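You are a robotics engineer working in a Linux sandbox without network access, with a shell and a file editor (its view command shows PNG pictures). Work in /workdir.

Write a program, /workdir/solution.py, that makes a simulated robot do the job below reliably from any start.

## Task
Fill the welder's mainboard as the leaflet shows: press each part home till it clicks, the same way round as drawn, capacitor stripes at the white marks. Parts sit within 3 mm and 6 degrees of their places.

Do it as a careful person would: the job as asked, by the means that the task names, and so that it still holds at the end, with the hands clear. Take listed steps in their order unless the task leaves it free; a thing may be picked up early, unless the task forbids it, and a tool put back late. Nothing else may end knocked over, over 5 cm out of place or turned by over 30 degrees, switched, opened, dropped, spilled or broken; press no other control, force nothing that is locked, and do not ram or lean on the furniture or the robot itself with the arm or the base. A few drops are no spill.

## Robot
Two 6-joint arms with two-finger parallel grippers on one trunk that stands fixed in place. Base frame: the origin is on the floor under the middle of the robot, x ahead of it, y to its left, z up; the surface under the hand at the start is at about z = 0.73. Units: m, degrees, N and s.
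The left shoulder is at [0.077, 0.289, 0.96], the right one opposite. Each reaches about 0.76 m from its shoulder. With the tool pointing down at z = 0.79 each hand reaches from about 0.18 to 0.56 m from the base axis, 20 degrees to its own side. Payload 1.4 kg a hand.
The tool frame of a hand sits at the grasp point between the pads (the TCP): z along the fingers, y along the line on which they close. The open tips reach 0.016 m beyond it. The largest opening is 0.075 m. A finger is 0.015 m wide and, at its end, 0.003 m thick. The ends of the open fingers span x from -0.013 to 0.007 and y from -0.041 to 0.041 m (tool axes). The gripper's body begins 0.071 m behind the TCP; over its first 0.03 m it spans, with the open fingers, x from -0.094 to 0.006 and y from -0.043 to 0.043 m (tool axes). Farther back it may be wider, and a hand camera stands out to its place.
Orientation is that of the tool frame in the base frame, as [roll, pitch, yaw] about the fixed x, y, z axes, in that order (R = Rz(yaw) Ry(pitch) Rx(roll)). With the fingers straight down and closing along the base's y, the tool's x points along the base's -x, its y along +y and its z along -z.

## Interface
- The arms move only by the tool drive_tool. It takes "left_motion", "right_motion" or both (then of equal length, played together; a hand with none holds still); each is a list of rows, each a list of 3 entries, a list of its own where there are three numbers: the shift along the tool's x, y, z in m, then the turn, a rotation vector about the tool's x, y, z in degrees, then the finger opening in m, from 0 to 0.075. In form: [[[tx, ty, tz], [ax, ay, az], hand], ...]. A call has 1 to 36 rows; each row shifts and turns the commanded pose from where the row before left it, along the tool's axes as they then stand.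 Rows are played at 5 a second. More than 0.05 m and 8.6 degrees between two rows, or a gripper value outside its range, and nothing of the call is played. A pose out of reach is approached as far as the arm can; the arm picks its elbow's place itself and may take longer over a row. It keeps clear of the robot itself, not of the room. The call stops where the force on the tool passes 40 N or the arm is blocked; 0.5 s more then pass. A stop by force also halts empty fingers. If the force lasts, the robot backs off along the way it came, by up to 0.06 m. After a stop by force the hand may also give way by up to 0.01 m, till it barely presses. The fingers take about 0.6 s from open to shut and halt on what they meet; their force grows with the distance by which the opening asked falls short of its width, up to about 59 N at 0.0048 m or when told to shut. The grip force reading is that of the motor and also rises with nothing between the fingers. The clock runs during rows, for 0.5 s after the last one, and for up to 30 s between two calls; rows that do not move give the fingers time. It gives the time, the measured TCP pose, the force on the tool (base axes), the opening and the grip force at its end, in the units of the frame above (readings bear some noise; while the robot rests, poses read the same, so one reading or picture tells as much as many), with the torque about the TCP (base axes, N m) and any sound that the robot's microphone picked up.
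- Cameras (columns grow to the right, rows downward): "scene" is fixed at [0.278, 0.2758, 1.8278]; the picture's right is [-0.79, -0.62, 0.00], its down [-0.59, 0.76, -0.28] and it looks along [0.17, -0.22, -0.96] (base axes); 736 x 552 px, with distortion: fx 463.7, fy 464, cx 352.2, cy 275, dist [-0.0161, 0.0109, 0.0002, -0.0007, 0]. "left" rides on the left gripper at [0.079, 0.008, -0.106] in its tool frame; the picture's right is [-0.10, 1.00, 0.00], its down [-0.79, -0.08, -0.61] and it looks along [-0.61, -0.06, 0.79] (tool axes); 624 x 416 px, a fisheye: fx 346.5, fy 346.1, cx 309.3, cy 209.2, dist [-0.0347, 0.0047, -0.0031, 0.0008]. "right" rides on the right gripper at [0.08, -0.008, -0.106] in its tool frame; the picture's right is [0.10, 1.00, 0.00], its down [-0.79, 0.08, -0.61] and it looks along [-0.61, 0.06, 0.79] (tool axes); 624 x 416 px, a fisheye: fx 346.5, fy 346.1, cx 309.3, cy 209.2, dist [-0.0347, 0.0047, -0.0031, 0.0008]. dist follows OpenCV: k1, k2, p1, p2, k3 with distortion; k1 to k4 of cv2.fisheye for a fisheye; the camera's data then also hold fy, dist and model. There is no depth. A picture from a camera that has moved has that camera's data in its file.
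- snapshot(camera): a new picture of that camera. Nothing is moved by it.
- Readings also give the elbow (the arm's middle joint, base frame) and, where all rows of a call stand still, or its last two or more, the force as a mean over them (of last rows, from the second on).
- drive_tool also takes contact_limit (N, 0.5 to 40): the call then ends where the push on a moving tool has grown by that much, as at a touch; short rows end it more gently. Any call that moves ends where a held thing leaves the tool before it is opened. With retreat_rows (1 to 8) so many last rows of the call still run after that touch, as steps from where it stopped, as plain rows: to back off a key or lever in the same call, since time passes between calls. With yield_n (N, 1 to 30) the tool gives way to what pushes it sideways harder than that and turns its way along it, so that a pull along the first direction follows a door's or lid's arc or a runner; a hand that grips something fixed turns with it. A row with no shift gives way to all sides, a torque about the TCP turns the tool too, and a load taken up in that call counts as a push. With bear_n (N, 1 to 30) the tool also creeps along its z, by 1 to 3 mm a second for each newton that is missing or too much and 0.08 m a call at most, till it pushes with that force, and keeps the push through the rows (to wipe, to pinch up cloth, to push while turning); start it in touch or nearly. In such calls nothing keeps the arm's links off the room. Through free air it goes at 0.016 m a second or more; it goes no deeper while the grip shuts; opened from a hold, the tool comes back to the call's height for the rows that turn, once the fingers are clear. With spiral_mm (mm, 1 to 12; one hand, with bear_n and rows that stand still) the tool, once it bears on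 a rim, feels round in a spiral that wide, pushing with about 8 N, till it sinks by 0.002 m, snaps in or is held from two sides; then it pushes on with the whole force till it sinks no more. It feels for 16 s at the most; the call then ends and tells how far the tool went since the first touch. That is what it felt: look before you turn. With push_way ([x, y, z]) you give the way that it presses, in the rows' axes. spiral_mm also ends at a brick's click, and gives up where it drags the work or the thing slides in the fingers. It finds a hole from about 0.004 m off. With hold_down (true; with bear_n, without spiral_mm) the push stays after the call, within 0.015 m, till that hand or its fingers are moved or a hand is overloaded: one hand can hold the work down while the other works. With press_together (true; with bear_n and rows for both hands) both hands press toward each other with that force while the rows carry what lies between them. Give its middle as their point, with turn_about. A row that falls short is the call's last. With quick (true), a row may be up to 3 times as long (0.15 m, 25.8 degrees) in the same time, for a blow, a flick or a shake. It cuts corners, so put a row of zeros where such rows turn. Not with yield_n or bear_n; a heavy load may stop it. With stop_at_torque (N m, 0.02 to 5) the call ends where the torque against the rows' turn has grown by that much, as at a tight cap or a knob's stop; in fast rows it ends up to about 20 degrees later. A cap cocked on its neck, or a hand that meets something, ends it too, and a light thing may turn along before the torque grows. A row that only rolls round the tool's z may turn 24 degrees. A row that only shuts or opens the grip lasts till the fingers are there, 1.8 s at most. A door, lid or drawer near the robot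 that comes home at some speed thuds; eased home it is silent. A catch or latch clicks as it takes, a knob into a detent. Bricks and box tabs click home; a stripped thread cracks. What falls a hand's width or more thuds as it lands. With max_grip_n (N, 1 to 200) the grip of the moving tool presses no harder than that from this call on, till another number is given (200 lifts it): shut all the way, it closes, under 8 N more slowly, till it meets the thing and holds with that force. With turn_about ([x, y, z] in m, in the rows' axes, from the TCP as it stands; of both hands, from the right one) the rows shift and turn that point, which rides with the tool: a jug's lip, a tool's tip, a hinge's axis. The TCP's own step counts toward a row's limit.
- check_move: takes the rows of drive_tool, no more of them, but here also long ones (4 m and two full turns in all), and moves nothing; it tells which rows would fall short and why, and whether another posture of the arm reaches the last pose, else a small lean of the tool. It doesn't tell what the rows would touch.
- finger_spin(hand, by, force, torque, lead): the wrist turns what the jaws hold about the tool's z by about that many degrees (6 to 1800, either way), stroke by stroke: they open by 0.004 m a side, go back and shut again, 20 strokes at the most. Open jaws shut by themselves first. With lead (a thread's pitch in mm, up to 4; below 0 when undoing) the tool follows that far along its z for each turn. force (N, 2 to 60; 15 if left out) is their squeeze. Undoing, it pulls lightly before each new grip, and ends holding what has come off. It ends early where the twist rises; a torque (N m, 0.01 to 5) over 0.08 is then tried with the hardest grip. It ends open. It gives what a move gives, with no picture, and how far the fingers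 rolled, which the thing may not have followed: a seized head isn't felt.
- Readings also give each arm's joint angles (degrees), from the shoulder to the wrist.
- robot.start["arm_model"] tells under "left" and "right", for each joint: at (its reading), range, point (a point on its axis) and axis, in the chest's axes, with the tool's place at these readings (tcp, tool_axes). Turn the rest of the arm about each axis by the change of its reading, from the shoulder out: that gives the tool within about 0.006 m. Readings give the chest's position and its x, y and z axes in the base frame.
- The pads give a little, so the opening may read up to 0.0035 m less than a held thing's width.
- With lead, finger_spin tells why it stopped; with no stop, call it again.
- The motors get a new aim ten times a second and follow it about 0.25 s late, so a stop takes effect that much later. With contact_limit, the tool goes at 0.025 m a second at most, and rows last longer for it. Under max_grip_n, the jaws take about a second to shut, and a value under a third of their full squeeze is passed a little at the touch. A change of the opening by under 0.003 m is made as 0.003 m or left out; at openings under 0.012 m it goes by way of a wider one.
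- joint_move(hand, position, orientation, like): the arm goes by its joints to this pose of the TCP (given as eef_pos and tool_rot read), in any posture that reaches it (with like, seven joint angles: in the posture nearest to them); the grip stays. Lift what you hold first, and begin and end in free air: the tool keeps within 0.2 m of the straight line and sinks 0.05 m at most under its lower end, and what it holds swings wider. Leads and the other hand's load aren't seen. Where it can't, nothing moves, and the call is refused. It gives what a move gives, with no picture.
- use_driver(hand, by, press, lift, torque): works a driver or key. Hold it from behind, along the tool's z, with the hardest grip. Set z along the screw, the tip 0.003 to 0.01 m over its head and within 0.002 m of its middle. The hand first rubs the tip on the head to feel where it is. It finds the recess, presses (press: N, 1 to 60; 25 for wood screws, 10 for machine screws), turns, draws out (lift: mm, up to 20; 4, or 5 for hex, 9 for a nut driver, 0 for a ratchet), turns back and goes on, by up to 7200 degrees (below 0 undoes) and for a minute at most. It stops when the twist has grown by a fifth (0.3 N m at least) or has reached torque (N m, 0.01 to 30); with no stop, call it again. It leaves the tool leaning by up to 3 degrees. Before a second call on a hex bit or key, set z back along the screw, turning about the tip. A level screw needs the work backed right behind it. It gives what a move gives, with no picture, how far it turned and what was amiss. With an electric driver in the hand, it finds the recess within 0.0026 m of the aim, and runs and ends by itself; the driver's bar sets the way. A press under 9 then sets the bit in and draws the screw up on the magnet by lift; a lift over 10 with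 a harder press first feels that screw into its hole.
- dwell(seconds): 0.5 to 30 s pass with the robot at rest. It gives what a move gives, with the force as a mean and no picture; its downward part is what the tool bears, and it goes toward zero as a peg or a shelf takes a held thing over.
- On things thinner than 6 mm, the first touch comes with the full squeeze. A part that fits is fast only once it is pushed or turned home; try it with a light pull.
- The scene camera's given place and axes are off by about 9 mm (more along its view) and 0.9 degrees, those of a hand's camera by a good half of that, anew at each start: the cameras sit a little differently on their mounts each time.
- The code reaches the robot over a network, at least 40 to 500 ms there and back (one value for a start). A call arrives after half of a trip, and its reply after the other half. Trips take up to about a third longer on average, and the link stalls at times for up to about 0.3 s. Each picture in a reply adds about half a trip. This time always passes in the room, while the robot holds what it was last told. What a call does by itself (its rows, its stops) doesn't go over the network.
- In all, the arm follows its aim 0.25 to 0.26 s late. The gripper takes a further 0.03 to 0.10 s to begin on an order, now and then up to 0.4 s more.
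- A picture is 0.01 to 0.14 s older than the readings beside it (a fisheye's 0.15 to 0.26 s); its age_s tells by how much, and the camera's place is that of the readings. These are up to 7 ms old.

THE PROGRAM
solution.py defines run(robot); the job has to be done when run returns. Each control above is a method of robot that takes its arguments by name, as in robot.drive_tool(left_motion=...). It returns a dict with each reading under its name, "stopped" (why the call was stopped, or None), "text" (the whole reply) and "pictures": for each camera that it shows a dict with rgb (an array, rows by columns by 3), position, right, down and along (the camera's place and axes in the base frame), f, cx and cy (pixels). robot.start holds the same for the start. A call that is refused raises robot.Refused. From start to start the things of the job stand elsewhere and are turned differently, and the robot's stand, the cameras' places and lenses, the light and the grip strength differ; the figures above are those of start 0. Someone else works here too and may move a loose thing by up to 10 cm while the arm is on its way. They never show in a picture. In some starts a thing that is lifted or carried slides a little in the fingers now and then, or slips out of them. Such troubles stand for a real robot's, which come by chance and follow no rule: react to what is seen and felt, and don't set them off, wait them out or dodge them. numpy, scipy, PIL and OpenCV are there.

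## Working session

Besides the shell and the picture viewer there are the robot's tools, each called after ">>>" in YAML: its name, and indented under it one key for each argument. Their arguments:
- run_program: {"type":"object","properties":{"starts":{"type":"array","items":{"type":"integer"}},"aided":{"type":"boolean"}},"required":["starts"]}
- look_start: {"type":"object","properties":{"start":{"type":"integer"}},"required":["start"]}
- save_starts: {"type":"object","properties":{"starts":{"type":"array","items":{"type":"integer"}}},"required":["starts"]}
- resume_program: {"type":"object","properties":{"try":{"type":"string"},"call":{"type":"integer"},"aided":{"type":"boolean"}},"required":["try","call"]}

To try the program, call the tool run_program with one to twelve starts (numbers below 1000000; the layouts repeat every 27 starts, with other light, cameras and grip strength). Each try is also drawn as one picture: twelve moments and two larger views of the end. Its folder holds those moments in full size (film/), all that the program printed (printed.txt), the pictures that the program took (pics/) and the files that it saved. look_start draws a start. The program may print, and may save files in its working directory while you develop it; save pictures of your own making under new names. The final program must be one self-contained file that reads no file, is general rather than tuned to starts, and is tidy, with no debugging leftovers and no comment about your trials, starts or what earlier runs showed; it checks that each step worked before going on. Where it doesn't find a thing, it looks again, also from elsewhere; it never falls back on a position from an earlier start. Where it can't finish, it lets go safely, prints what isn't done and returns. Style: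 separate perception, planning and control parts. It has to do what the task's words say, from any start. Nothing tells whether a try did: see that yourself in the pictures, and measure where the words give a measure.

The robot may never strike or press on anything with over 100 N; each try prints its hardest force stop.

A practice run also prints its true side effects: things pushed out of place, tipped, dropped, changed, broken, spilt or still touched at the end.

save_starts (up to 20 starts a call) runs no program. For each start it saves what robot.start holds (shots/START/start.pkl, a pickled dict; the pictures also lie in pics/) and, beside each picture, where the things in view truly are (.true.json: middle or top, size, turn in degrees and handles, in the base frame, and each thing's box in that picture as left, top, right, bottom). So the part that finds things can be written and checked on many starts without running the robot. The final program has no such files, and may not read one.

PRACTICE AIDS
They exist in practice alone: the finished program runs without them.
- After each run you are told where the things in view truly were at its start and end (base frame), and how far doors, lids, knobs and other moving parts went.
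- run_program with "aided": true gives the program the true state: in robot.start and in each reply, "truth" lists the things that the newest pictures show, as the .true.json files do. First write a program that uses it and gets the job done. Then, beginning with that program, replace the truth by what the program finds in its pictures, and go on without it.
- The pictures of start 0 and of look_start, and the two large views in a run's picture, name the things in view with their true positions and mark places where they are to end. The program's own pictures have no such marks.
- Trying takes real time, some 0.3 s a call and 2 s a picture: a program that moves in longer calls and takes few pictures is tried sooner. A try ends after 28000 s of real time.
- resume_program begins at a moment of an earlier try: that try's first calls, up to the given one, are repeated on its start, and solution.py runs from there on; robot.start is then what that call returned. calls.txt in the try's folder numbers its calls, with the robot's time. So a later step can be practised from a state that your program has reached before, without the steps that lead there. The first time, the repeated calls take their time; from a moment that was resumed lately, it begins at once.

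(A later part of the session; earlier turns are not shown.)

>>> run_program:
  starts: [81,108,115,121,91,92,93,96,99,100,109,110]
  aided: true

```text
start 81: the program ran to its end; ended at 1156 s after 639 calls; force stops 0; side effects: none; picture: runs/025_start81/film.png
truly, at the start (base frame, m): bus capacitor middle [0.546, 0.264, 0.755], turned -77.0 degrees; bus capacitor middle [0.67, 0.212, 0.755], turned -53.0 degrees; bus capacitor middle [0.564, 0.36, 0.755], turned -100.0 degrees; bus capacitor middle [0.558, 0.471, 0.755], turned -115.0 degrees; auxiliary transformer middle [0.532, -0.234, 0.751], turned -78.0 degrees; mains choke middle [0.661, -0.194, 0.753], turned -91.0 degrees; plug-in relay middle [0.398, 0.205, 0.747], turned -120.0 degrees; plug-in relay middle [0.368, 0.284, 0.747], turned -96.0 degrees; diode bridge middle [0.462, 0.386, 0.739], turned -110.0 degrees; clip-on heat sink middle [0.402, -0.161, 0.748], turned -86.0 degrees; clip-on heat sink middle [0.418, -0.315, 0.748], turned -100.0 degrees; gate driver card middle [0.368, -0.359, 0.752], turned -54.0 degrees; gate driver card middle [0.579, -0.382, 0.752], turned -83.0 degrees; board fuse middle [0.465, 0.319, 0.735], turned -112.0 degrees; board fuse middle [0.44, 0.242, 0.735], turned -84.0 degrees; fuse cover middle [0.422, 0.464, 0.742], turned -81.0 degrees
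truly, at the end (base frame, m): bus capacitor middle [0.594, 0.002, 0.785], turned -91.0 degrees; bus capacitor middle [0.594, 0.158, 0.785], turned -90.0 degrees; bus capacitor middle [0.594, 0.054, 0.785], turned -90.0 degrees; bus capacitor middle [0.594, 0.106, 0.785], turned -90.0 degrees; auxiliary transformer middle [0.594, -0.058, 0.783], turned -91.0 degrees; mains choke middle [0.661, -0.194, 0.753], turned -91.0 degrees; plug-in relay middle [0.532, 0.16, 0.778], turned -91.0 degrees; plug-in relay middle [0.532, 0.112, 0.778], turned -90.0 degrees; diode bridge middle [0.532, 0.06, 0.771], turned -90.0 degrees; clip-on heat sink middle [0.532, -0.04, 0.778], turned -90.0 degrees; clip-on heat sink middle [0.532, 0.008, 0.778], turned -90.0 degrees; gate driver card middle [0.504, -0.106, 0.783], turned -91.0 degrees; gate driver card middle [0.544, -0.106, 0.783], turned -91.0 degrees; board fuse middle [0.482, 0.151, 0.771], turned -90.0 degrees; board fuse middle [0.455, 0.151, 0.771], turned -90.0 degrees; fuse cover middle [0.468, 0.15, 0.772], turned -90.0 degrees
Not seated: L1
cpu 102 L1:no:plan L1:no:plan

start 108: the program ran to its end; ended at 1364 s after 730 calls; force stops 0; side effects: none; picture: runs/025_start108/film.png
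truly, at the start (base frame, m): bus capacitor middle [0.546, 0.264, 0.755], turned -77.0 degrees; bus capacitor middle [0.67, 0.212, 0.755], turned -53.0 degrees; bus capacitor middle [0.564, 0.36, 0.755], turned -100.0 degrees; bus capacitor middle [0.558, 0.471, 0.755], turned -115.0 degrees; auxiliary transformer middle [0.532, -0.234, 0.751], turned -78.0 degrees; mains choke middle [0.661, -0.194, 0.753], turned -91.0 degrees; plug-in relay middle [0.398, 0.205, 0.747], turned -120.0 degrees; plug-in relay middle [0.368, 0.284, 0.747], turned -96.0 degrees; diode bridge middle [0.462, 0.386, 0.739], turned -110.0 degrees; clip-on heat sink middle [0.402, -0.161, 0.748], turned -86.0 degrees; clip-on heat sink middle [0.418, -0.315, 0.748], turned -100.0 degrees; gate driver card middle [0.368, -0.359, 0.752], turned -54.0 degrees; gate driver card middle [0.579, -0.382, 0.752], turned -83.0 degrees; board fuse middle [0.465, 0.319, 0.735], turned -112.0 degrees; board fuse middle [0.44, 0.242, 0.735], turned -84.0 degrees; fuse cover middle [0.422, 0.464, 0.742], turned -81.0 degrees
truly, at the end (base frame, m): bus capacitor middle [0.594, 0.002, 0.785], turned -91.0 degrees; bus capacitor middle [0.594, 0.158, 0.785], turned -91.0 degrees; bus capacitor middle [0.594, 0.106, 0.785], turned -89.0 degrees; bus capacitor middle [0.594, 0.054, 0.785], turned -90.0 degrees; auxiliary transformer middle [0.594, -0.058, 0.783], turned -91.0 degrees; mains choke middle [0.594, -0.118, 0.784], turned -92.0 degrees; plug-in relay middle [0.398, 0.205, 0.747], turned -120.0 degrees; plug-in relay middle [0.532, 0.112, 0.778], turned -90.0 degrees; diode bridge middle [0.532, 0.06, 0.771], turned -90.0 degrees; clip-on heat sink middle [0.532, -0.04, 0.778], turned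 -90.0 degrees; clip-on heat sink middle [0.532, 0.008, 0.778], turned -89.0 degrees; gate driver card middle [0.504, -0.106, 0.783], turned -90.0 degrees; gate driver card middle [0.544, -0.106, 0.783], turned -91.0 degrees; board fuse middle [0.482, 0.151, 0.772], turned -90.0 degrees; board fuse middle [0.455, 0.151, 0.771], turned -90.0 degrees; fuse cover middle [0.468, 0.15, 0.772], turned -90.0 degrees
Not seated: K1
cpu 201 F1:2

start 115: the program ran to its end; ended at 1209 s after 712 calls; force stops 5, the hardest at 40 N; side effects: none; picture: runs/025_start115/film.png
truly, at the start (base frame, m): bus capacitor middle [0.564, 0.273, 0.755], turned -72.0 degrees; bus capacitor middle [0.619, 0.34, 0.755], turned -83.0 degrees; bus capacitor middle [0.524, 0.391, 0.755], turned -85.0 degrees; bus capacitor middle [0.572, 0.447, 0.755], turned -101.0 degrees; auxiliary transformer middle [0.611, -0.254, 0.751], turned -70.0 degrees; mains choke middle [0.551, -0.236, 0.753], turned -55.0 degrees; plug-in relay middle [0.39, 0.221, 0.747], turned -73.0 degrees; plug-in relay middle [0.471, 0.297, 0.747], turned -102.0 degrees; diode bridge middle [0.426, 0.399, 0.739], turned -68.0 degrees; clip-on heat sink middle [0.393, -0.201, 0.748], turned -66.0 degrees; clip-on heat sink middle [0.446, -0.2, 0.748], turned -72.0 degrees; gate driver card middle [0.546, -0.3, 0.752], turned -122.0 degrees; gate driver card middle [0.531, -0.382, 0.752], turned -71.0 degrees; board fuse middle [0.359, 0.159, 0.735], turned -117.0 degrees; board fuse middle [0.336, 0.317, 0.735], turned -99.0 degrees; fuse cover middle [0.499, 0.491, 0.742], turned -87.0 degrees
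truly, at the end (base frame, m): bus capacitor middle [0.594, 0.054, 0.785], turned -89.0 degrees; bus capacitor middle [0.595, 0.106, 0.785], turned -89.0 degrees; bus capacitor middle [0.594, 0.002, 0.785], turned -90.0 degrees; bus capacitor middle [0.595, 0.158, 0.785], turned -90.0 degrees; auxiliary transformer middle [0.594, -0.058, 0.783], turned -91.0 degrees; mains choke middle [0.594, -0.118, 0.784], turned -90.0 degrees; plug-in relay middle [0.532, 0.16, 0.778], turned -90.0 degrees; plug-in relay middle [0.532, 0.112, 0.778], turned -90.0 degrees; diode bridge middle [0.532, 0.06, 0.771], turned -90.0 degrees; clip-on heat sink middle [0.532, 0.008, 0.778], turned -89.0 degrees; clip-on heat sink middle [0.532, -0.04, 0.778], turned -90.0 degrees; gate driver card middle [0.504, -0.106, 0.783], turned -91.0 degrees; gate driver card middle [0.544, -0.106, 0.783], turned -91.0 degrees; board fuse middle [0.482, 0.151, 0.772], turned -90.0 degrees; board fuse middle [0.455, 0.151, 0.771], turned -90.0 degrees; fuse cover middle [0.468, 0.15, 0.772], turned -90.0 degrees
All parts are seated.
cpu 101 C6:put:back

start 121: the program ran to its end; ended at 1456 s after 698 calls; force stops 0; side effects: none; picture: runs/025_start121/film.png
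truly, at the start (base frame, m): bus capacitor middle [0.561, 0.251, 0.755], turned -84.0 degrees; bus capacitor middle [0.57, 0.341, 0.755], turned -86.0 degrees; bus capacitor middle [0.503, 0.382, 0.755], turned -94.0 degrees; bus capacitor middle [0.538, 0.451, 0.755], turned -119.0 degrees; auxiliary transformer middle [0.62, -0.211, 0.751], turned -73.0 degrees; mains choke middle [0.537, -0.251, 0.753], turned -58.0 degrees; plug-in relay middle [0.485, 0.267, 0.747], turned -111.0 degrees; plug-in relay middle [0.465, 0.33, 0.747], turned -77.0 degrees; diode bridge middle [0.428, 0.409, 0.739], turned -104.0 degrees; clip-on heat sink middle [0.44, -0.216, 0.748], turned -84.0 degrees; clip-on heat sink middle [0.39, -0.291, 0.748], turned -103.0 degrees; gate driver card middle [0.463, -0.365, 0.752], turned -103.0 degrees; gate driver card middle [0.67, -0.338, 0.752], turned -53.0 degrees; board fuse middle [0.293, 0.136, 0.735], turned -69.0 degrees; board fuse middle [0.401, 0.303, 0.735], turned -96.0 degrees; fuse cover middle [0.372, 0.482, 0.742], turned -103.0 degrees
truly, at the end (base frame, m): bus capacitor middle [0.595, 0.106, 0.785], turned -89.0 degrees; bus capacitor middle [0.594, 0.054, 0.785], turned -90.0 degrees; bus capacitor middle [0.594, 0.002, 0.785], turned -90.0 degrees; bus capacitor middle [0.594, 0.158, 0.785], turned -89.0 degrees; auxiliary transformer middle [0.594, -0.058, 0.783], turned -91.0 degrees; mains choke middle [0.594, -0.118, 0.784], turned -92.0 degrees; plug-in relay middle [0.532, 0.112, 0.778], turned -89.0 degrees; plug-in relay middle [0.532, 0.16, 0.778], turned -90.0 degrees; diode bridge middle [0.532, 0.06, 0.771], turned -90.0 degrees; clip-on heat sink middle [0.532, 0.008, 0.778], turned -90.0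 degrees; clip-on heat sink middle [0.532, -0.04, 0.778], turned -90.0 degrees; gate driver card middle [0.544, -0.106, 0.783], turned -90.0 degrees; gate driver card middle [0.504, -0.106, 0.783], turned -90.0 degrees; board fuse middle [0.455, 0.151, 0.772], turned -90.0 degrees; board fuse middle [0.482, 0.151, 0.772], turned -90.0 degrees; fuse cover middle [0.468, 0.15, 0.772], turned -90.0 degrees
All parts are seated.
cpu 110 F1:2

start 91: the program ran to its end; ended at 1404 s after 665 calls; force stops 0; side effects: none; picture: runs/025_start91/film.png
truly, at the start (base frame, m): bus capacitor middle [0.629, 0.257, 0.755], turned -85.0 degrees; bus capacitor middle [0.57, 0.281, 0.755], turned -78.0 degrees; bus capacitor middle [0.583, 0.386, 0.755], turned -76.0 degrees; bus capacitor middle [0.521, 0.388, 0.755], turned -65.0 degrees; auxiliary transformer middle [0.632, -0.255, 0.751], turned -125.0 degrees; mains choke middle [0.591, -0.336, 0.753], turned -116.0 degrees; plug-in relay middle [0.41, 0.171, 0.747], turned -89.0 degrees; plug-in relay middle [0.516, 0.313, 0.747], turned -66.0 degrees; diode bridge middle [0.385, 0.348, 0.739], turned -108.0 degrees; clip-on heat sink middle [0.516, -0.232, 0.748], turned -74.0 degrees; clip-on heat sink middle [0.475, -0.248, 0.748], turned -88.0 degrees; gate driver card middle [0.419, -0.267, 0.752], turned -92.0 degrees; gate driver card middle [0.541, -0.329, 0.752], turned -111.0 degrees; board fuse middle [0.352, 0.176, 0.735], turned -102.0 degrees; board fuse middle [0.462, 0.312, 0.735], turned -71.0 degrees; fuse cover middle [0.56, 0.479, 0.742], turned -119.0 degrees
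truly, at the end (base frame, m): bus capacitor middle [0.594, 0.158, 0.785], turned -90.0 degrees; bus capacitor middle [0.594, 0.054, 0.785], turned -91.0 degrees; bus capacitor middle [0.594, 0.106, 0.785], turned -90.0 degrees; bus capacitor middle [0.594, 0.002, 0.785], turned -92.0 degrees; auxiliary transformer middle [0.594, -0.058, 0.783], turned -91.0 degrees; mains choke middle [0.594, -0.118, 0.784], turned -91.0 degrees; plug-in relay middle [0.532, 0.16, 0.778], turned -91.0 degrees; plug-in relay middle [0.532, 0.112, 0.778], turned -90.0 degrees; diode bridge middle [0.532, 0.06, 0.771], turned -90.0 degrees; clip-on heat sink middle [0.532, -0.04, 0.778], turned -90.0 degrees; clip-on heat sink middle [0.532, 0.008, 0.778], turned -90.0 degrees; gate driver card middle [0.544, -0.106, 0.783], turned -91.0 degrees; gate driver card middle [0.504, -0.106, 0.783], turned -90.0 degrees; board fuse middle [0.455, 0.151, 0.772], turned -90.0 degrees; board fuse middle [0.482, 0.151, 0.771], turned -90.0 degrees; fuse cover middle [0.468, 0.15, 0.772], turned -90.0 degrees
All parts are seated.
cpu 106

start 92: the program ran to its end; ended at 1145 s after 691 calls; force stops 1, the hardest at 40 N; side effects: none; picture: runs/025_start92/film.png
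truly, at the start (base frame, m): bus capacitor middle [0.62, 0.242, 0.755], turned -62.0 degrees; bus capacitor middle [0.571, 0.347, 0.755], turned -104.0 degrees; bus capacitor middle [0.592, 0.415, 0.755], turned -102.0 degrees; bus capacitor middle [0.543, 0.486, 0.755], turned -55.0 degrees; auxiliary transformer middle [0.568, -0.196, 0.751], turned -88.0 degrees; mains choke middle [0.586, -0.28, 0.753], turned -73.0 degrees; plug-in relay middle [0.557, 0.245, 0.747], turned -65.0 degrees; plug-in relay middle [0.389, 0.245, 0.747], turned -64.0 degrees; diode bridge middle [0.334, 0.26, 0.739], turned -88.0 degrees; clip-on heat sink middle [0.418, -0.215, 0.748], turned -78.0 degrees; clip-on heat sink middle [0.465, -0.244, 0.748], turned -88.0 degrees; gate driver card middle [0.454, -0.361, 0.752], turned -72.0 degrees; gate driver card middle [0.578, -0.387, 0.752], turned -64.0 degrees; board fuse middle [0.5, 0.293, 0.735], turned -57.0 degrees; board fuse middle [0.476, 0.236, 0.735], turned -103.0 degrees; fuse cover middle [0.446, 0.445, 0.742], turned -80.0 degrees
truly, at the end (base frame, m): bus capacitor middle [0.595, 0.158, 0.785], turned -90.0 degrees; bus capacitor middle [0.594, 0.002, 0.785], turned -92.0 degrees; bus capacitor middle [0.594, 0.054, 0.785], turned -90.0 degrees; bus capacitor middle [0.595, 0.106, 0.785], turned -90.0 degrees; auxiliary transformer middle [0.594, -0.058, 0.783], turned -91.0 degrees; mains choke middle [0.594, -0.118, 0.784], turned -91.0 degrees; plug-in relay middle [0.532, 0.112, 0.778], turned -90.0 degrees; plug-in relay middle [0.532, 0.16, 0.778], turned -90.0 degrees; diode bridge middle [0.532, 0.06, 0.771], turned -90.0 degrees; clip-on heat sink middle [0.532, 0.008, 0.778], turned -89.0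 degrees; clip-on heat sink middle [0.532, -0.04, 0.778], turned -90.0 degrees; gate driver card middle [0.544, -0.106, 0.783], turned -91.0 degrees; gate driver card middle [0.504, -0.106, 0.783], turned -91.0 degrees; board fuse middle [0.482, 0.151, 0.771], turned -90.0 degrees; board fuse middle [0.455, 0.151, 0.771], turned -90.0 degrees; fuse cover middle [0.468, 0.15, 0.772], turned -90.0 degrees
All parts are seated.
cpu 99 C5:1

start 93: the program ran to its end; ended at 1088 s after 644 calls; force stops 0; side effects: none; picture: runs/025_start93/film.png
truly, at the start (base frame, m): bus capacitor middle [0.595, 0.271, 0.755], turned -63.0 degrees; bus capacitor middle [0.588, 0.362, 0.755], turned -93.0 degrees; bus capacitor middle [0.593, 0.425, 0.755], turned -61.0 degrees; bus capacitor middle [0.55, 0.491, 0.755], turned -75.0 degrees; auxiliary transformer middle [0.631, -0.199, 0.751], turned -104.0 degrees; mains choke middle [0.562, -0.255, 0.753], turned -82.0 degrees; plug-in relay middle [0.531, 0.231, 0.747], turned -86.0 degrees; plug-in relay middle [0.48, 0.345, 0.747], turned -82.0 degrees; diode bridge middle [0.338, 0.281, 0.739], turned -99.0 degrees; clip-on heat sink middle [0.448, -0.222, 0.748], turned -57.0 degrees; clip-on heat sink middle [0.614, -0.275, 0.748], turned -58.0 degrees; gate driver card middle [0.506, -0.331, 0.752], turned -94.0 degrees; gate driver card middle [0.545, -0.428, 0.752], turned -117.0 degrees; board fuse middle [0.314, 0.139, 0.735], turned -106.0 degrees; board fuse middle [0.444, 0.376, 0.735], turned -88.0 degrees; fuse cover middle [0.342, 0.399, 0.742], turned -96.0 degrees
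truly, at the end (base frame, m): bus capacitor middle [0.594, 0.054, 0.785], turned -90.0 degrees; bus capacitor middle [0.594, 0.002, 0.785], turned -90.0 degrees; bus capacitor middle [0.595, 0.106, 0.785], turned -91.0 degrees; bus capacitor middle [0.595, 0.158, 0.785], turned -90.0 degrees; auxiliary transformer middle [0.594, -0.058, 0.783], turned -91.0 degrees; mains choke middle [0.594, -0.118, 0.784], turned -92.0 degrees; plug-in relay middle [0.532, 0.16, 0.778], turned -90.0 degrees; plug-in relay middle [0.532, 0.112, 0.778], turned -89.0 degrees; diode bridge middle [0.532, 0.06, 0.771], turned -90.0 degrees; clip-on heat sink middle [0.532, 0.008, 0.778], turned -89.0 degrees; clip-on heat sink middle [0.532, -0.04, 0.778], turned -90.0 degrees; gate driver card middle [0.504, -0.106, 0.783], turned -91.0 degrees; gate driver card middle [0.544, -0.106, 0.783], turned -91.0 degrees; board fuse middle [0.482, 0.149, 0.771], turned -90.0 degrees; board fuse middle [0.455, 0.151, 0.772], turned -90.0 degrees; fuse cover middle [0.468, 0.15, 0.772], turned -90.0 degrees
All parts are seated.
cpu 93

start 96: the program ran to its end; ended at 1158 s after 698 calls; force stops 0; side effects: none; picture: runs/025_start96/film.png
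truly, at the start (base frame, m): bus capacitor middle [0.628, 0.273, 0.755], turned -64.0 degrees; bus capacitor middle [0.626, 0.345, 0.755], turned -70.0 degrees; bus capacitor middle [0.562, 0.39, 0.755], turned -116.0 degrees; bus capacitor middle [0.53, 0.455, 0.755], turned -119.0 degrees; auxiliary transformer middle [0.532, -0.247, 0.751], turned -76.0 degrees; mains choke middle [0.599, -0.293, 0.753], turned -99.0 degrees; plug-in relay middle [0.558, 0.296, 0.747], turned -102.0 degrees; plug-in relay middle [0.497, 0.3, 0.747], turned -108.0 degrees; diode bridge middle [0.372, 0.41, 0.739], turned -94.0 degrees; clip-on heat sink middle [0.387, -0.214, 0.748], turned -81.0 degrees; clip-on heat sink middle [0.596, -0.221, 0.748], turned -124.0 degrees; gate driver card middle [0.607, -0.362, 0.752], turned -127.0 degrees; gate driver card middle [0.418, -0.284, 0.752], turned -99.0 degrees; board fuse middle [0.425, 0.27, 0.735], turned -128.0 degrees; board fuse middle [0.312, 0.243, 0.735], turned -107.0 degrees; fuse cover middle [0.45, 0.483, 0.742], turned -101.0 degrees
truly, at the end (base frame, m): bus capacitor middle [0.594, 0.054, 0.785], turned -89.0 degrees; bus capacitor middle [0.594, 0.106, 0.785], turned -89.0 degrees; bus capacitor middle [0.594, 0.002, 0.785], turned -90.0 degrees; bus capacitor middle [0.595, 0.158, 0.785], turned -89.0 degrees; auxiliary transformer middle [0.594, -0.058, 0.783], turned -91.0 degrees; mains choke middle [0.594, -0.118, 0.784], turned -91.0 degrees; plug-in relay middle [0.532, 0.16, 0.778], turned -90.0 degrees; plug-in relay middle [0.532, 0.112, 0.778], turned -90.0 degrees; diode bridge middle [0.532, 0.06, 0.771], turned -90.0 degrees; clip-on heat sink middle [0.532, 0.008, 0.778], turned -90.0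 degrees; clip-on heat sink middle [0.532, -0.04, 0.778], turned -90.0 degrees; gate driver card middle [0.504, -0.106, 0.783], turned -90.0 degrees; gate driver card middle [0.544, -0.106, 0.783], turned -91.0 degrees; board fuse middle [0.482, 0.151, 0.771], turned -90.0 degrees; board fuse middle [0.455, 0.151, 0.772], turned -90.0 degrees; fuse cover middle [0.468, 0.15, 0.772], turned -90.0 degrees
All parts are seated.
cpu 101

start 99: the program ran to its end; ended at 1263 s after 700 calls; force stops 0; side effects: none; picture: runs/025_start99/film.png
truly, at the start (base frame, m): bus capacitor middle [0.543, 0.26, 0.755], turned -106.0 degrees; bus capacitor middle [0.61, 0.351, 0.755], turned -58.0 degrees; bus capacitor middle [0.61, 0.425, 0.755], turned -119.0 degrees; bus capacitor middle [0.484, 0.404, 0.755], turned -75.0 degrees; auxiliary transformer middle [0.664, -0.214, 0.751], turned -93.0 degrees; mains choke middle [0.57, -0.238, 0.753], turned -94.0 degrees; plug-in relay middle [0.378, 0.172, 0.747], turned -129.0 degrees; plug-in relay middle [0.477, 0.32, 0.747], turned -98.0 degrees; diode bridge middle [0.32, 0.31, 0.739], turned -116.0 degrees; clip-on heat sink middle [0.52, -0.191, 0.748], turned -91.0 degrees; clip-on heat sink middle [0.509, -0.272, 0.748], turned -53.0 degrees; gate driver card middle [0.608, -0.3, 0.752], turned -77.0 degrees; gate driver card middle [0.585, -0.395, 0.752], turned -67.0 degrees; board fuse middle [0.491, 0.267, 0.735], turned -98.0 degrees; board fuse middle [0.54, 0.333, 0.735], turned -108.0 degrees; fuse cover middle [0.368, 0.498, 0.742], turned -102.0 degrees
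truly, at the end (base frame, m): bus capacitor middle [0.594, 0.002, 0.785], turned -90.0 degrees; bus capacitor middle [0.594, 0.106, 0.785], turned -89.0 degrees; bus capacitor middle [0.594, 0.158, 0.785], turned -89.0 degrees; bus capacitor middle [0.594, 0.054, 0.785], turned -90.0 degrees; auxiliary transformer middle [0.594, -0.058, 0.783], turned -91.0 degrees; mains choke middle [0.594, -0.118, 0.784], turned -92.0 degrees; plug-in relay middle [0.532, 0.16, 0.778], turned -90.0 degrees; plug-in relay middle [0.532, 0.112, 0.778], turned -90.0 degrees; diode bridge middle [0.532, 0.06, 0.771], turned -90.0 degrees; clip-on heat sink middle [0.532, -0.04, 0.778], turned -89.0 degrees; clip-on heat sink middle [0.532, 0.008, 0.778], turned -90.0 degrees; gate driver card middle [0.504, -0.106, 0.783], turned -91.0 degrees; gate driver card middle [0.544, -0.106, 0.783], turned -91.0 degrees; board fuse middle [0.455, 0.151, 0.771], turned -90.0 degrees; board fuse middle [0.482, 0.151, 0.771], turned -90.0 degrees; fuse cover middle [0.468, 0.15, 0.772], turned -90.0 degrees
All parts are seated.
cpu 87 C4:put:back

start 100: the program ran to its end; ended at 1090 s after 659 calls; force stops 0; side effects: none; picture: runs/025_start100/film.png
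truly, at the start (base frame, m): bus capacitor middle [0.604, 0.255, 0.755], turned -57.0 degrees; bus capacitor middle [0.668, 0.324, 0.755], turned -127.0 degrees; bus capacitor middle [0.535, 0.324, 0.755], turned -86.0 degrees; bus capacitor middle [0.621, 0.454, 0.755], turned -65.0 degrees; auxiliary transformer middle [0.63, -0.245, 0.751], turned -118.0 degrees; mains choke middle [0.552, -0.31, 0.753], turned -107.0 degrees; plug-in relay middle [0.489, 0.241, 0.747], turned -126.0 degrees; plug-in relay middle [0.382, 0.278, 0.747], turned -75.0 degrees; diode bridge middle [0.304, 0.268, 0.739], turned -117.0 degrees; clip-on heat sink middle [0.489, -0.212, 0.748], turned -100.0 degrees; clip-on heat sink middle [0.495, -0.267, 0.748], turned -114.0 degrees; gate driver card middle [0.361, -0.362, 0.752], turned -53.0 degrees; gate driver card middle [0.431, -0.353, 0.752], turned -95.0 degrees; board fuse middle [0.293, 0.167, 0.735], turned -123.0 degrees; board fuse middle [0.379, 0.336, 0.735], turned -115.0 degrees; fuse cover middle [0.488, 0.527, 0.742], turned -123.0 degrees
truly, at the end (base frame, m): bus capacitor middle [0.594, 0.106, 0.785], turned -91.0 degrees; bus capacitor middle [0.594, 0.158, 0.785], turned -90.0 degrees; bus capacitor middle [0.594, 0.002, 0.785], turned -91.0 degrees; bus capacitor middle [0.594, 0.054, 0.785], turned -90.0 degrees; auxiliary transformer middle [0.594, -0.058, 0.783], turned -91.0 degrees; mains choke middle [0.594, -0.118, 0.784], turned -92.0 degrees; plug-in relay middle [0.532, 0.16, 0.778], turned -90.0 degrees; plug-in relay middle [0.532, 0.112, 0.778], turned -90.0 degrees; diode bridge middle [0.532, 0.06, 0.771], turned -90.0 degrees; clip-on heat sink middle [0.532, 0.008, 0.778], turned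 -89.0 degrees; clip-on heat sink middle [0.532, -0.04, 0.778], turned -90.0 degrees; gate driver card middle [0.544, -0.106, 0.783], turned -91.0 degrees; gate driver card middle [0.504, -0.106, 0.783], turned -91.0 degrees; board fuse middle [0.455, 0.151, 0.772], turned -90.0 degrees; board fuse middle [0.482, 0.151, 0.771], turned -90.0 degrees; fuse cover middle [0.468, 0.15, 0.772], turned -90.0 degrees
All parts are seated.
cpu 90

start 109: the program ran to its end; ended at 1360 s after 763 calls; force stops 0; side effects: none; picture: runs/025_start109/film.png
truly, at the start (base frame, m): bus capacitor middle [0.567, 0.251, 0.755], turned -78.0 degrees; bus capacitor middle [0.592, 0.368, 0.755], turned -116.0 degrees; bus capacitor middle [0.591, 0.429, 0.755], turned -94.0 degrees; bus capacitor middle [0.6, 0.511, 0.755], turned -74.0 degrees; auxiliary transformer middle [0.613, -0.206, 0.751], turned -70.0 degrees; mains choke middle [0.566, -0.284, 0.753], turned -61.0 degrees; plug-in relay middle [0.395, 0.207, 0.747], turned -82.0 degrees; plug-in relay middle [0.505, 0.258, 0.747], turned -73.0 degrees; diode bridge middle [0.33, 0.337, 0.739], turned -120.0 degrees; clip-on heat sink middle [0.4, -0.131, 0.748], turned -97.0 degrees; clip-on heat sink middle [0.533, -0.189, 0.748], turned -105.0 degrees; gate driver card middle [0.489, -0.276, 0.752], turned -78.0 degrees; gate driver card middle [0.563, -0.395, 0.752], turned -124.0 degrees; board fuse middle [0.504, 0.323, 0.735], turned -85.0 degrees; board fuse middle [0.472, 0.381, 0.735], turned -108.0 degrees; fuse cover middle [0.482, 0.506, 0.742], turned -77.0 degrees
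truly, at the end (base frame, m): bus capacitor middle [0.594, 0.002, 0.785], turned -91.0 degrees; bus capacitor middle [0.594, 0.106, 0.785], turned -91.0 degrees; bus capacitor middle [0.595, 0.054, 0.785], turned -91.0 degrees; bus capacitor middle [0.594, 0.158, 0.785], turned -90.0 degrees; auxiliary transformer middle [0.594, -0.058, 0.783], turned -90.0 degrees; mains choke middle [0.594, -0.118, 0.784], turned -92.0 degrees; plug-in relay middle [0.532, 0.16, 0.778], turned -91.0 degrees; plug-in relay middle [0.532, 0.112, 0.778], turned -90.0 degrees; diode bridge middle [0.532, 0.06, 0.771], turned -91.0 degrees; clip-on heat sink middle [0.532, 0.008, 0.778], turned -91.0 degrees; clip-on heat sink middle [0.532, -0.04, 0.778], turned -90.0 degrees; gate driver card middle [0.504, -0.106, 0.783], turned -91.0 degrees; gate driver card middle [0.544, -0.106, 0.783], turned -91.0 degrees; board fuse middle [0.455, 0.151, 0.772], turned -90.0 degrees; board fuse middle [0.482, 0.151, 0.772], turned -90.0 degrees; fuse cover middle [0.468, 0.15, 0.772], turned -90.0 degrees
All parts are seated.
cpu 143 T1:mishap:<run_path>.Dropped

start 110: the program ran to its end; ended at 1179 s after 706 calls; force stops 0; side effects: none; picture: runs/025_start110/film.png
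truly, at the start (base frame, m): bus capacitor middle [0.629, 0.289, 0.755], turned -72.0 degrees; bus capacitor middle [0.541, 0.323, 0.755], turned -106.0 degrees; bus capacitor middle [0.604, 0.411, 0.755], turned -69.0 degrees; bus capacitor middle [0.484, 0.394, 0.755], turned -74.0 degrees; auxiliary transformer middle [0.612, -0.194, 0.751], turned -90.0 degrees; mains choke middle [0.634, -0.33, 0.753], turned -116.0 degrees; plug-in relay middle [0.408, 0.16, 0.747], turned -83.0 degrees; plug-in relay middle [0.601, 0.229, 0.747], turned -82.0 degrees; diode bridge middle [0.331, 0.31, 0.739], turned -56.0 degrees; clip-on heat sink middle [0.393, -0.128, 0.748], turned -97.0 degrees; clip-on heat sink middle [0.485, -0.218, 0.748], turned -94.0 degrees; gate driver card middle [0.489, -0.326, 0.752], turned -72.0 degrees; gate driver card middle [0.482, -0.412, 0.752], turned -124.0 degrees; board fuse middle [0.297, 0.155, 0.735], turned -65.0 degrees; board fuse middle [0.339, 0.24, 0.735], turned -128.0 degrees; fuse cover middle [0.375, 0.489, 0.742], turned -104.0 degrees
truly, at the end (base frame, m): bus capacitor middle [0.595, 0.158, 0.785], turned -90.0 degrees; bus capacitor middle [0.594, 0.054, 0.785], turned -90.0 degrees; bus capacitor middle [0.595, 0.106, 0.785], turned -90.0 degrees; bus capacitor middle [0.594, 0.002, 0.785], turned -90.0 degrees; auxiliary transformer middle [0.594, -0.058, 0.783], turned -91.0 degrees; mains choke middle [0.594, -0.118, 0.784], turned -91.0 degrees; plug-in relay middle [0.532, 0.16, 0.778], turned -90.0 degrees; plug-in relay middle [0.532, 0.112, 0.778], turned -90.0 degrees; diode bridge middle [0.532, 0.06, 0.771], turned -90.0 degrees; clip-on heat sink middle [0.532, 0.008, 0.778], turned -89.0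 degrees; clip-on heat sink middle [0.532, -0.04, 0.778], turned -90.0 degrees; gate driver card middle [0.504, -0.106, 0.783], turned -89.0 degrees; gate driver card middle [0.544, -0.106, 0.783], turned -91.0 degrees; board fuse middle [0.455, 0.151, 0.772], turned -90.0 degrees; board fuse middle [0.482, 0.151, 0.771], turned -90.0 degrees; fuse cover middle [0.468, 0.15, 0.772], turned -90.0 degrees
All parts are seated.
cpu 98
```

```bash
cd /workdir/runs; awk '/PLAN K2/{p=1} /PLAN X1/{exit} p' 025_start108/say.txt; echo; grep -n "L1" -B3 -A3 025_start81/say.txt; grep "PLAN L1" -A8 025_start108/say.txt | head -40
```

```text
 230 PLAN K2 left tilt 20 side -1 cost 0.0 [0.361 0.287 0.73 ] 
 232 look True True [] [ 2.  -0.2 -2.4 -0.8  0.2 -0.6] 0.87
 234 down [  0.3   0.1 -28.2   0.1  -0.4   0.2] [-0.8 -0.6  2.  -0.1  0.9  0.5] 0.85
 236 down [ 1.2 -1.2 -2.2 -0.  -0.4 -0.3] [-1.6  0.2  0.6  0.   0.2  0.4] 0.91
 239 shut 29.0 30.0 [ 0.2 -0.6 -0.1 -0.2 -0.5 -0.1]
 244 hover  [ 5.4 -3.5 27.7] [-7.5 -4.5 -0.1] b0.81 p0.71 1.7  
 246 hover  [ 5.2 -1.4 14.3] [-7.5 -5.3  0.5] b0.81 p0.70 1.3  
 247 aim    [ 4.2 -4.3  7.1] [-8.3 -4.9  0.3]   
 249 touch  [ 2.6 -4.7  3.8] [-8.6 -4.8  0.3]   
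 252 sweep  [ 0.3 -0.3  2.1] [-8.5 -5.6 -0.5] b0.78 p0.71 1.4  
 253 F6     [1.3 0.3 2.9] [ 0.3 -0.1  0.1]   F4.9
 254 F13    [ 2.1 -1.6 -0.3] [-0.1 -0.2 -0. ]   F18.4
 255 F19    [ 4.5 -3.4 -2.1] [-0.3 -0.2 -0.3]   F23.1
 256 heard  snap
 256 F25    [ 0.6 -5.7 -7.6] [-1.   0.1  0. ]  SNAP F29.7
 258 RESULT K2 0
 260 PLAN K1 left tilt 30 side -1 cost 0.9 [0.391 0.208 0.731] 
 262 look False False [('fuse', array([0.422, 0.182, 0.729]))] [0. 0. 0. 0. 0. 0.] 0.89
 265 search left (0.34, 0.27, 0.95, 0, 0) [('relay', array([0.393, 0.207, 0.727]), -120, 0.94)]
 265 PLAN K1 left tilt 30 side -1 cost 2.8 [0.393 0.207 0.727] 
 267 look False False [] [0. 0. 0. 0. 0. 0.] 0.94
 270 search left (0.34, 0.27, 0.95, 0, 0) [('relay', array([0.393, 0.207, 0.726]), -120, 0.89)]
 270 PLAN K1 left tilt 30 side -1 cost 3.5 [0.393 0.207 0.726] 
 272 look False False [] [0. 0. 0. 0. 0. 0.] 0.89
 275 search left (0.34, 0.27, 0.95, 0, 0) [('relay', array([0.393, 0.207, 0.727]), -120, 0.92)]
 275 PLAN K1 left tilt 30 side -1 cost 3.4 [0.393 0.207 0.727] 
 277 look False False [('fuse', array([0.427, 0.189, 0.731]))] [0. 0. 0. 0. 0. 0.] 0.92
 280 search left (0.34, 0.27, 0.95, 0, 0) [('relay', array([0.393, 0.207, 0.727]), -120, 0.92)]
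 280 PLAN K1 left tilt 30 side -1 cost 3.4 [0.393 0.207 0.727] 
 282 look False False [('fuse', array([0.416, 0.178, 0.729]))] [0. 0. 0. 0. 0. 0.] 0.92
 285 search left (0.34, 0.27, 0.95, 0, 0) [('relay', array([0.394, 0.207, 0.726]), -120, 0.93)]
 285 PLAN K1 left tilt 25 side -1 cost 6.5 [0.394 0.207 0.726] 
 287 look False False [] [0. 0. 0. 0. 0. 0.] 0.93
 290 search left (0.34, 0.27, 0.95, 0, 0) [('relay', array([0.394, 0.207, 0.728]), -120, 0.92)]
 290 PLAN K1 left tilt 40 side -1 cost 4.8 [0.394 0.207 0.728] 
 292 look False False [] [0. 0. 0. 0. 0. 0.] 0.92
 295 search left (0.34, 0.27, 0.95, 0, 0) [('relay', array([0.394, 0.207, 0.727]), -120, 0.92)]
 295 PLAN K1 left tilt 25 side -1 cost 5.8 [0.394 0.207 0.727] 
 297 look False False [] [0. 0. 0. 0. 0. 0.] 0.92
 300 search left (0.34, 0.27, 0.95, 0, 0) [('relay', array([0.394, 0.207, 0.727]), -120, 0.91)]
 300 PLAN K1 left tilt 40 side -1 cost 6.4 [0.394 0.207 0.727] 
 302 look False False [] [0. 0. 0. 0. 0. 0.] 0.91

226- 480 F13    [-1.6 -1.9 -2.1] [-0.1 -0.2  0.3]  SNAP F17.8
227- 481 RESULT G2 0
228- 485 search right (0.5, 0.3, 0.94, 0, 8) [('choke', array([ 0.662, -0.183,  0.728]), -89, 0.85)]
229: 485 RESULT L1 no plan
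230- 487 search right (0.5, 0.3, 0.94, 0, 8) [('choke', array([ 0.662, -0.184,  0.728]), -89, 0.83)]
231: 487 RESULT L1 no plan
232- 487 PLAN T1 right tilt 40 side 1 cost 2.0 [ 0.535 -0.226  0.727] 
233- 489 look True True [] [-0.  -0.4  0.3  0.3 -0.7 -0.4] 0.96
234- 491 down [ -0.2  -1.  -41.   -0.1   0.1  -0.1] [ 0.4 -0.  -0.7  0.1 -0.5  0.1] 0.94
 536 PLAN L1 right tilt 35 side 1 cost 7.7 [ 0.661 -0.189  0.731] 
 538 look True True [] [ 0.1  3.4  0.3  0.  -2.4 -0.1] 0.57
 540 down [ -1.4   1.7 -43.   -0.2   0.2   0. ] [ 1.1 -0.7 -0.2  0.5 -2.  -0.1] 0.63
 542 down [ 0.6  1.5 -3.5 -0.  -0.4 -0.1] [-0.6 -0.3 -0.5  0.3 -1.1  0.5] 0.68
 545 shut 35.8 37.0 [-0.7 -0.8  0.5 -0.2 -0.2  0.1]
 546 out of step [ 0.1 -0.9 -1.9  0.6  0.   0. ]
 553 hover  [-3.9 -5.9 22.7] [-9.3  4.6  0.3] b0.85 p0.76 -0.5  
 555 hover  [-5.5 -3.2 10.5] [-9.2  5.6  0.7] b0.80 p0.76 -0.9  
 556 aim    [-4.3 -3.4  8.5] [-9.2  5.4  0.1]   
```

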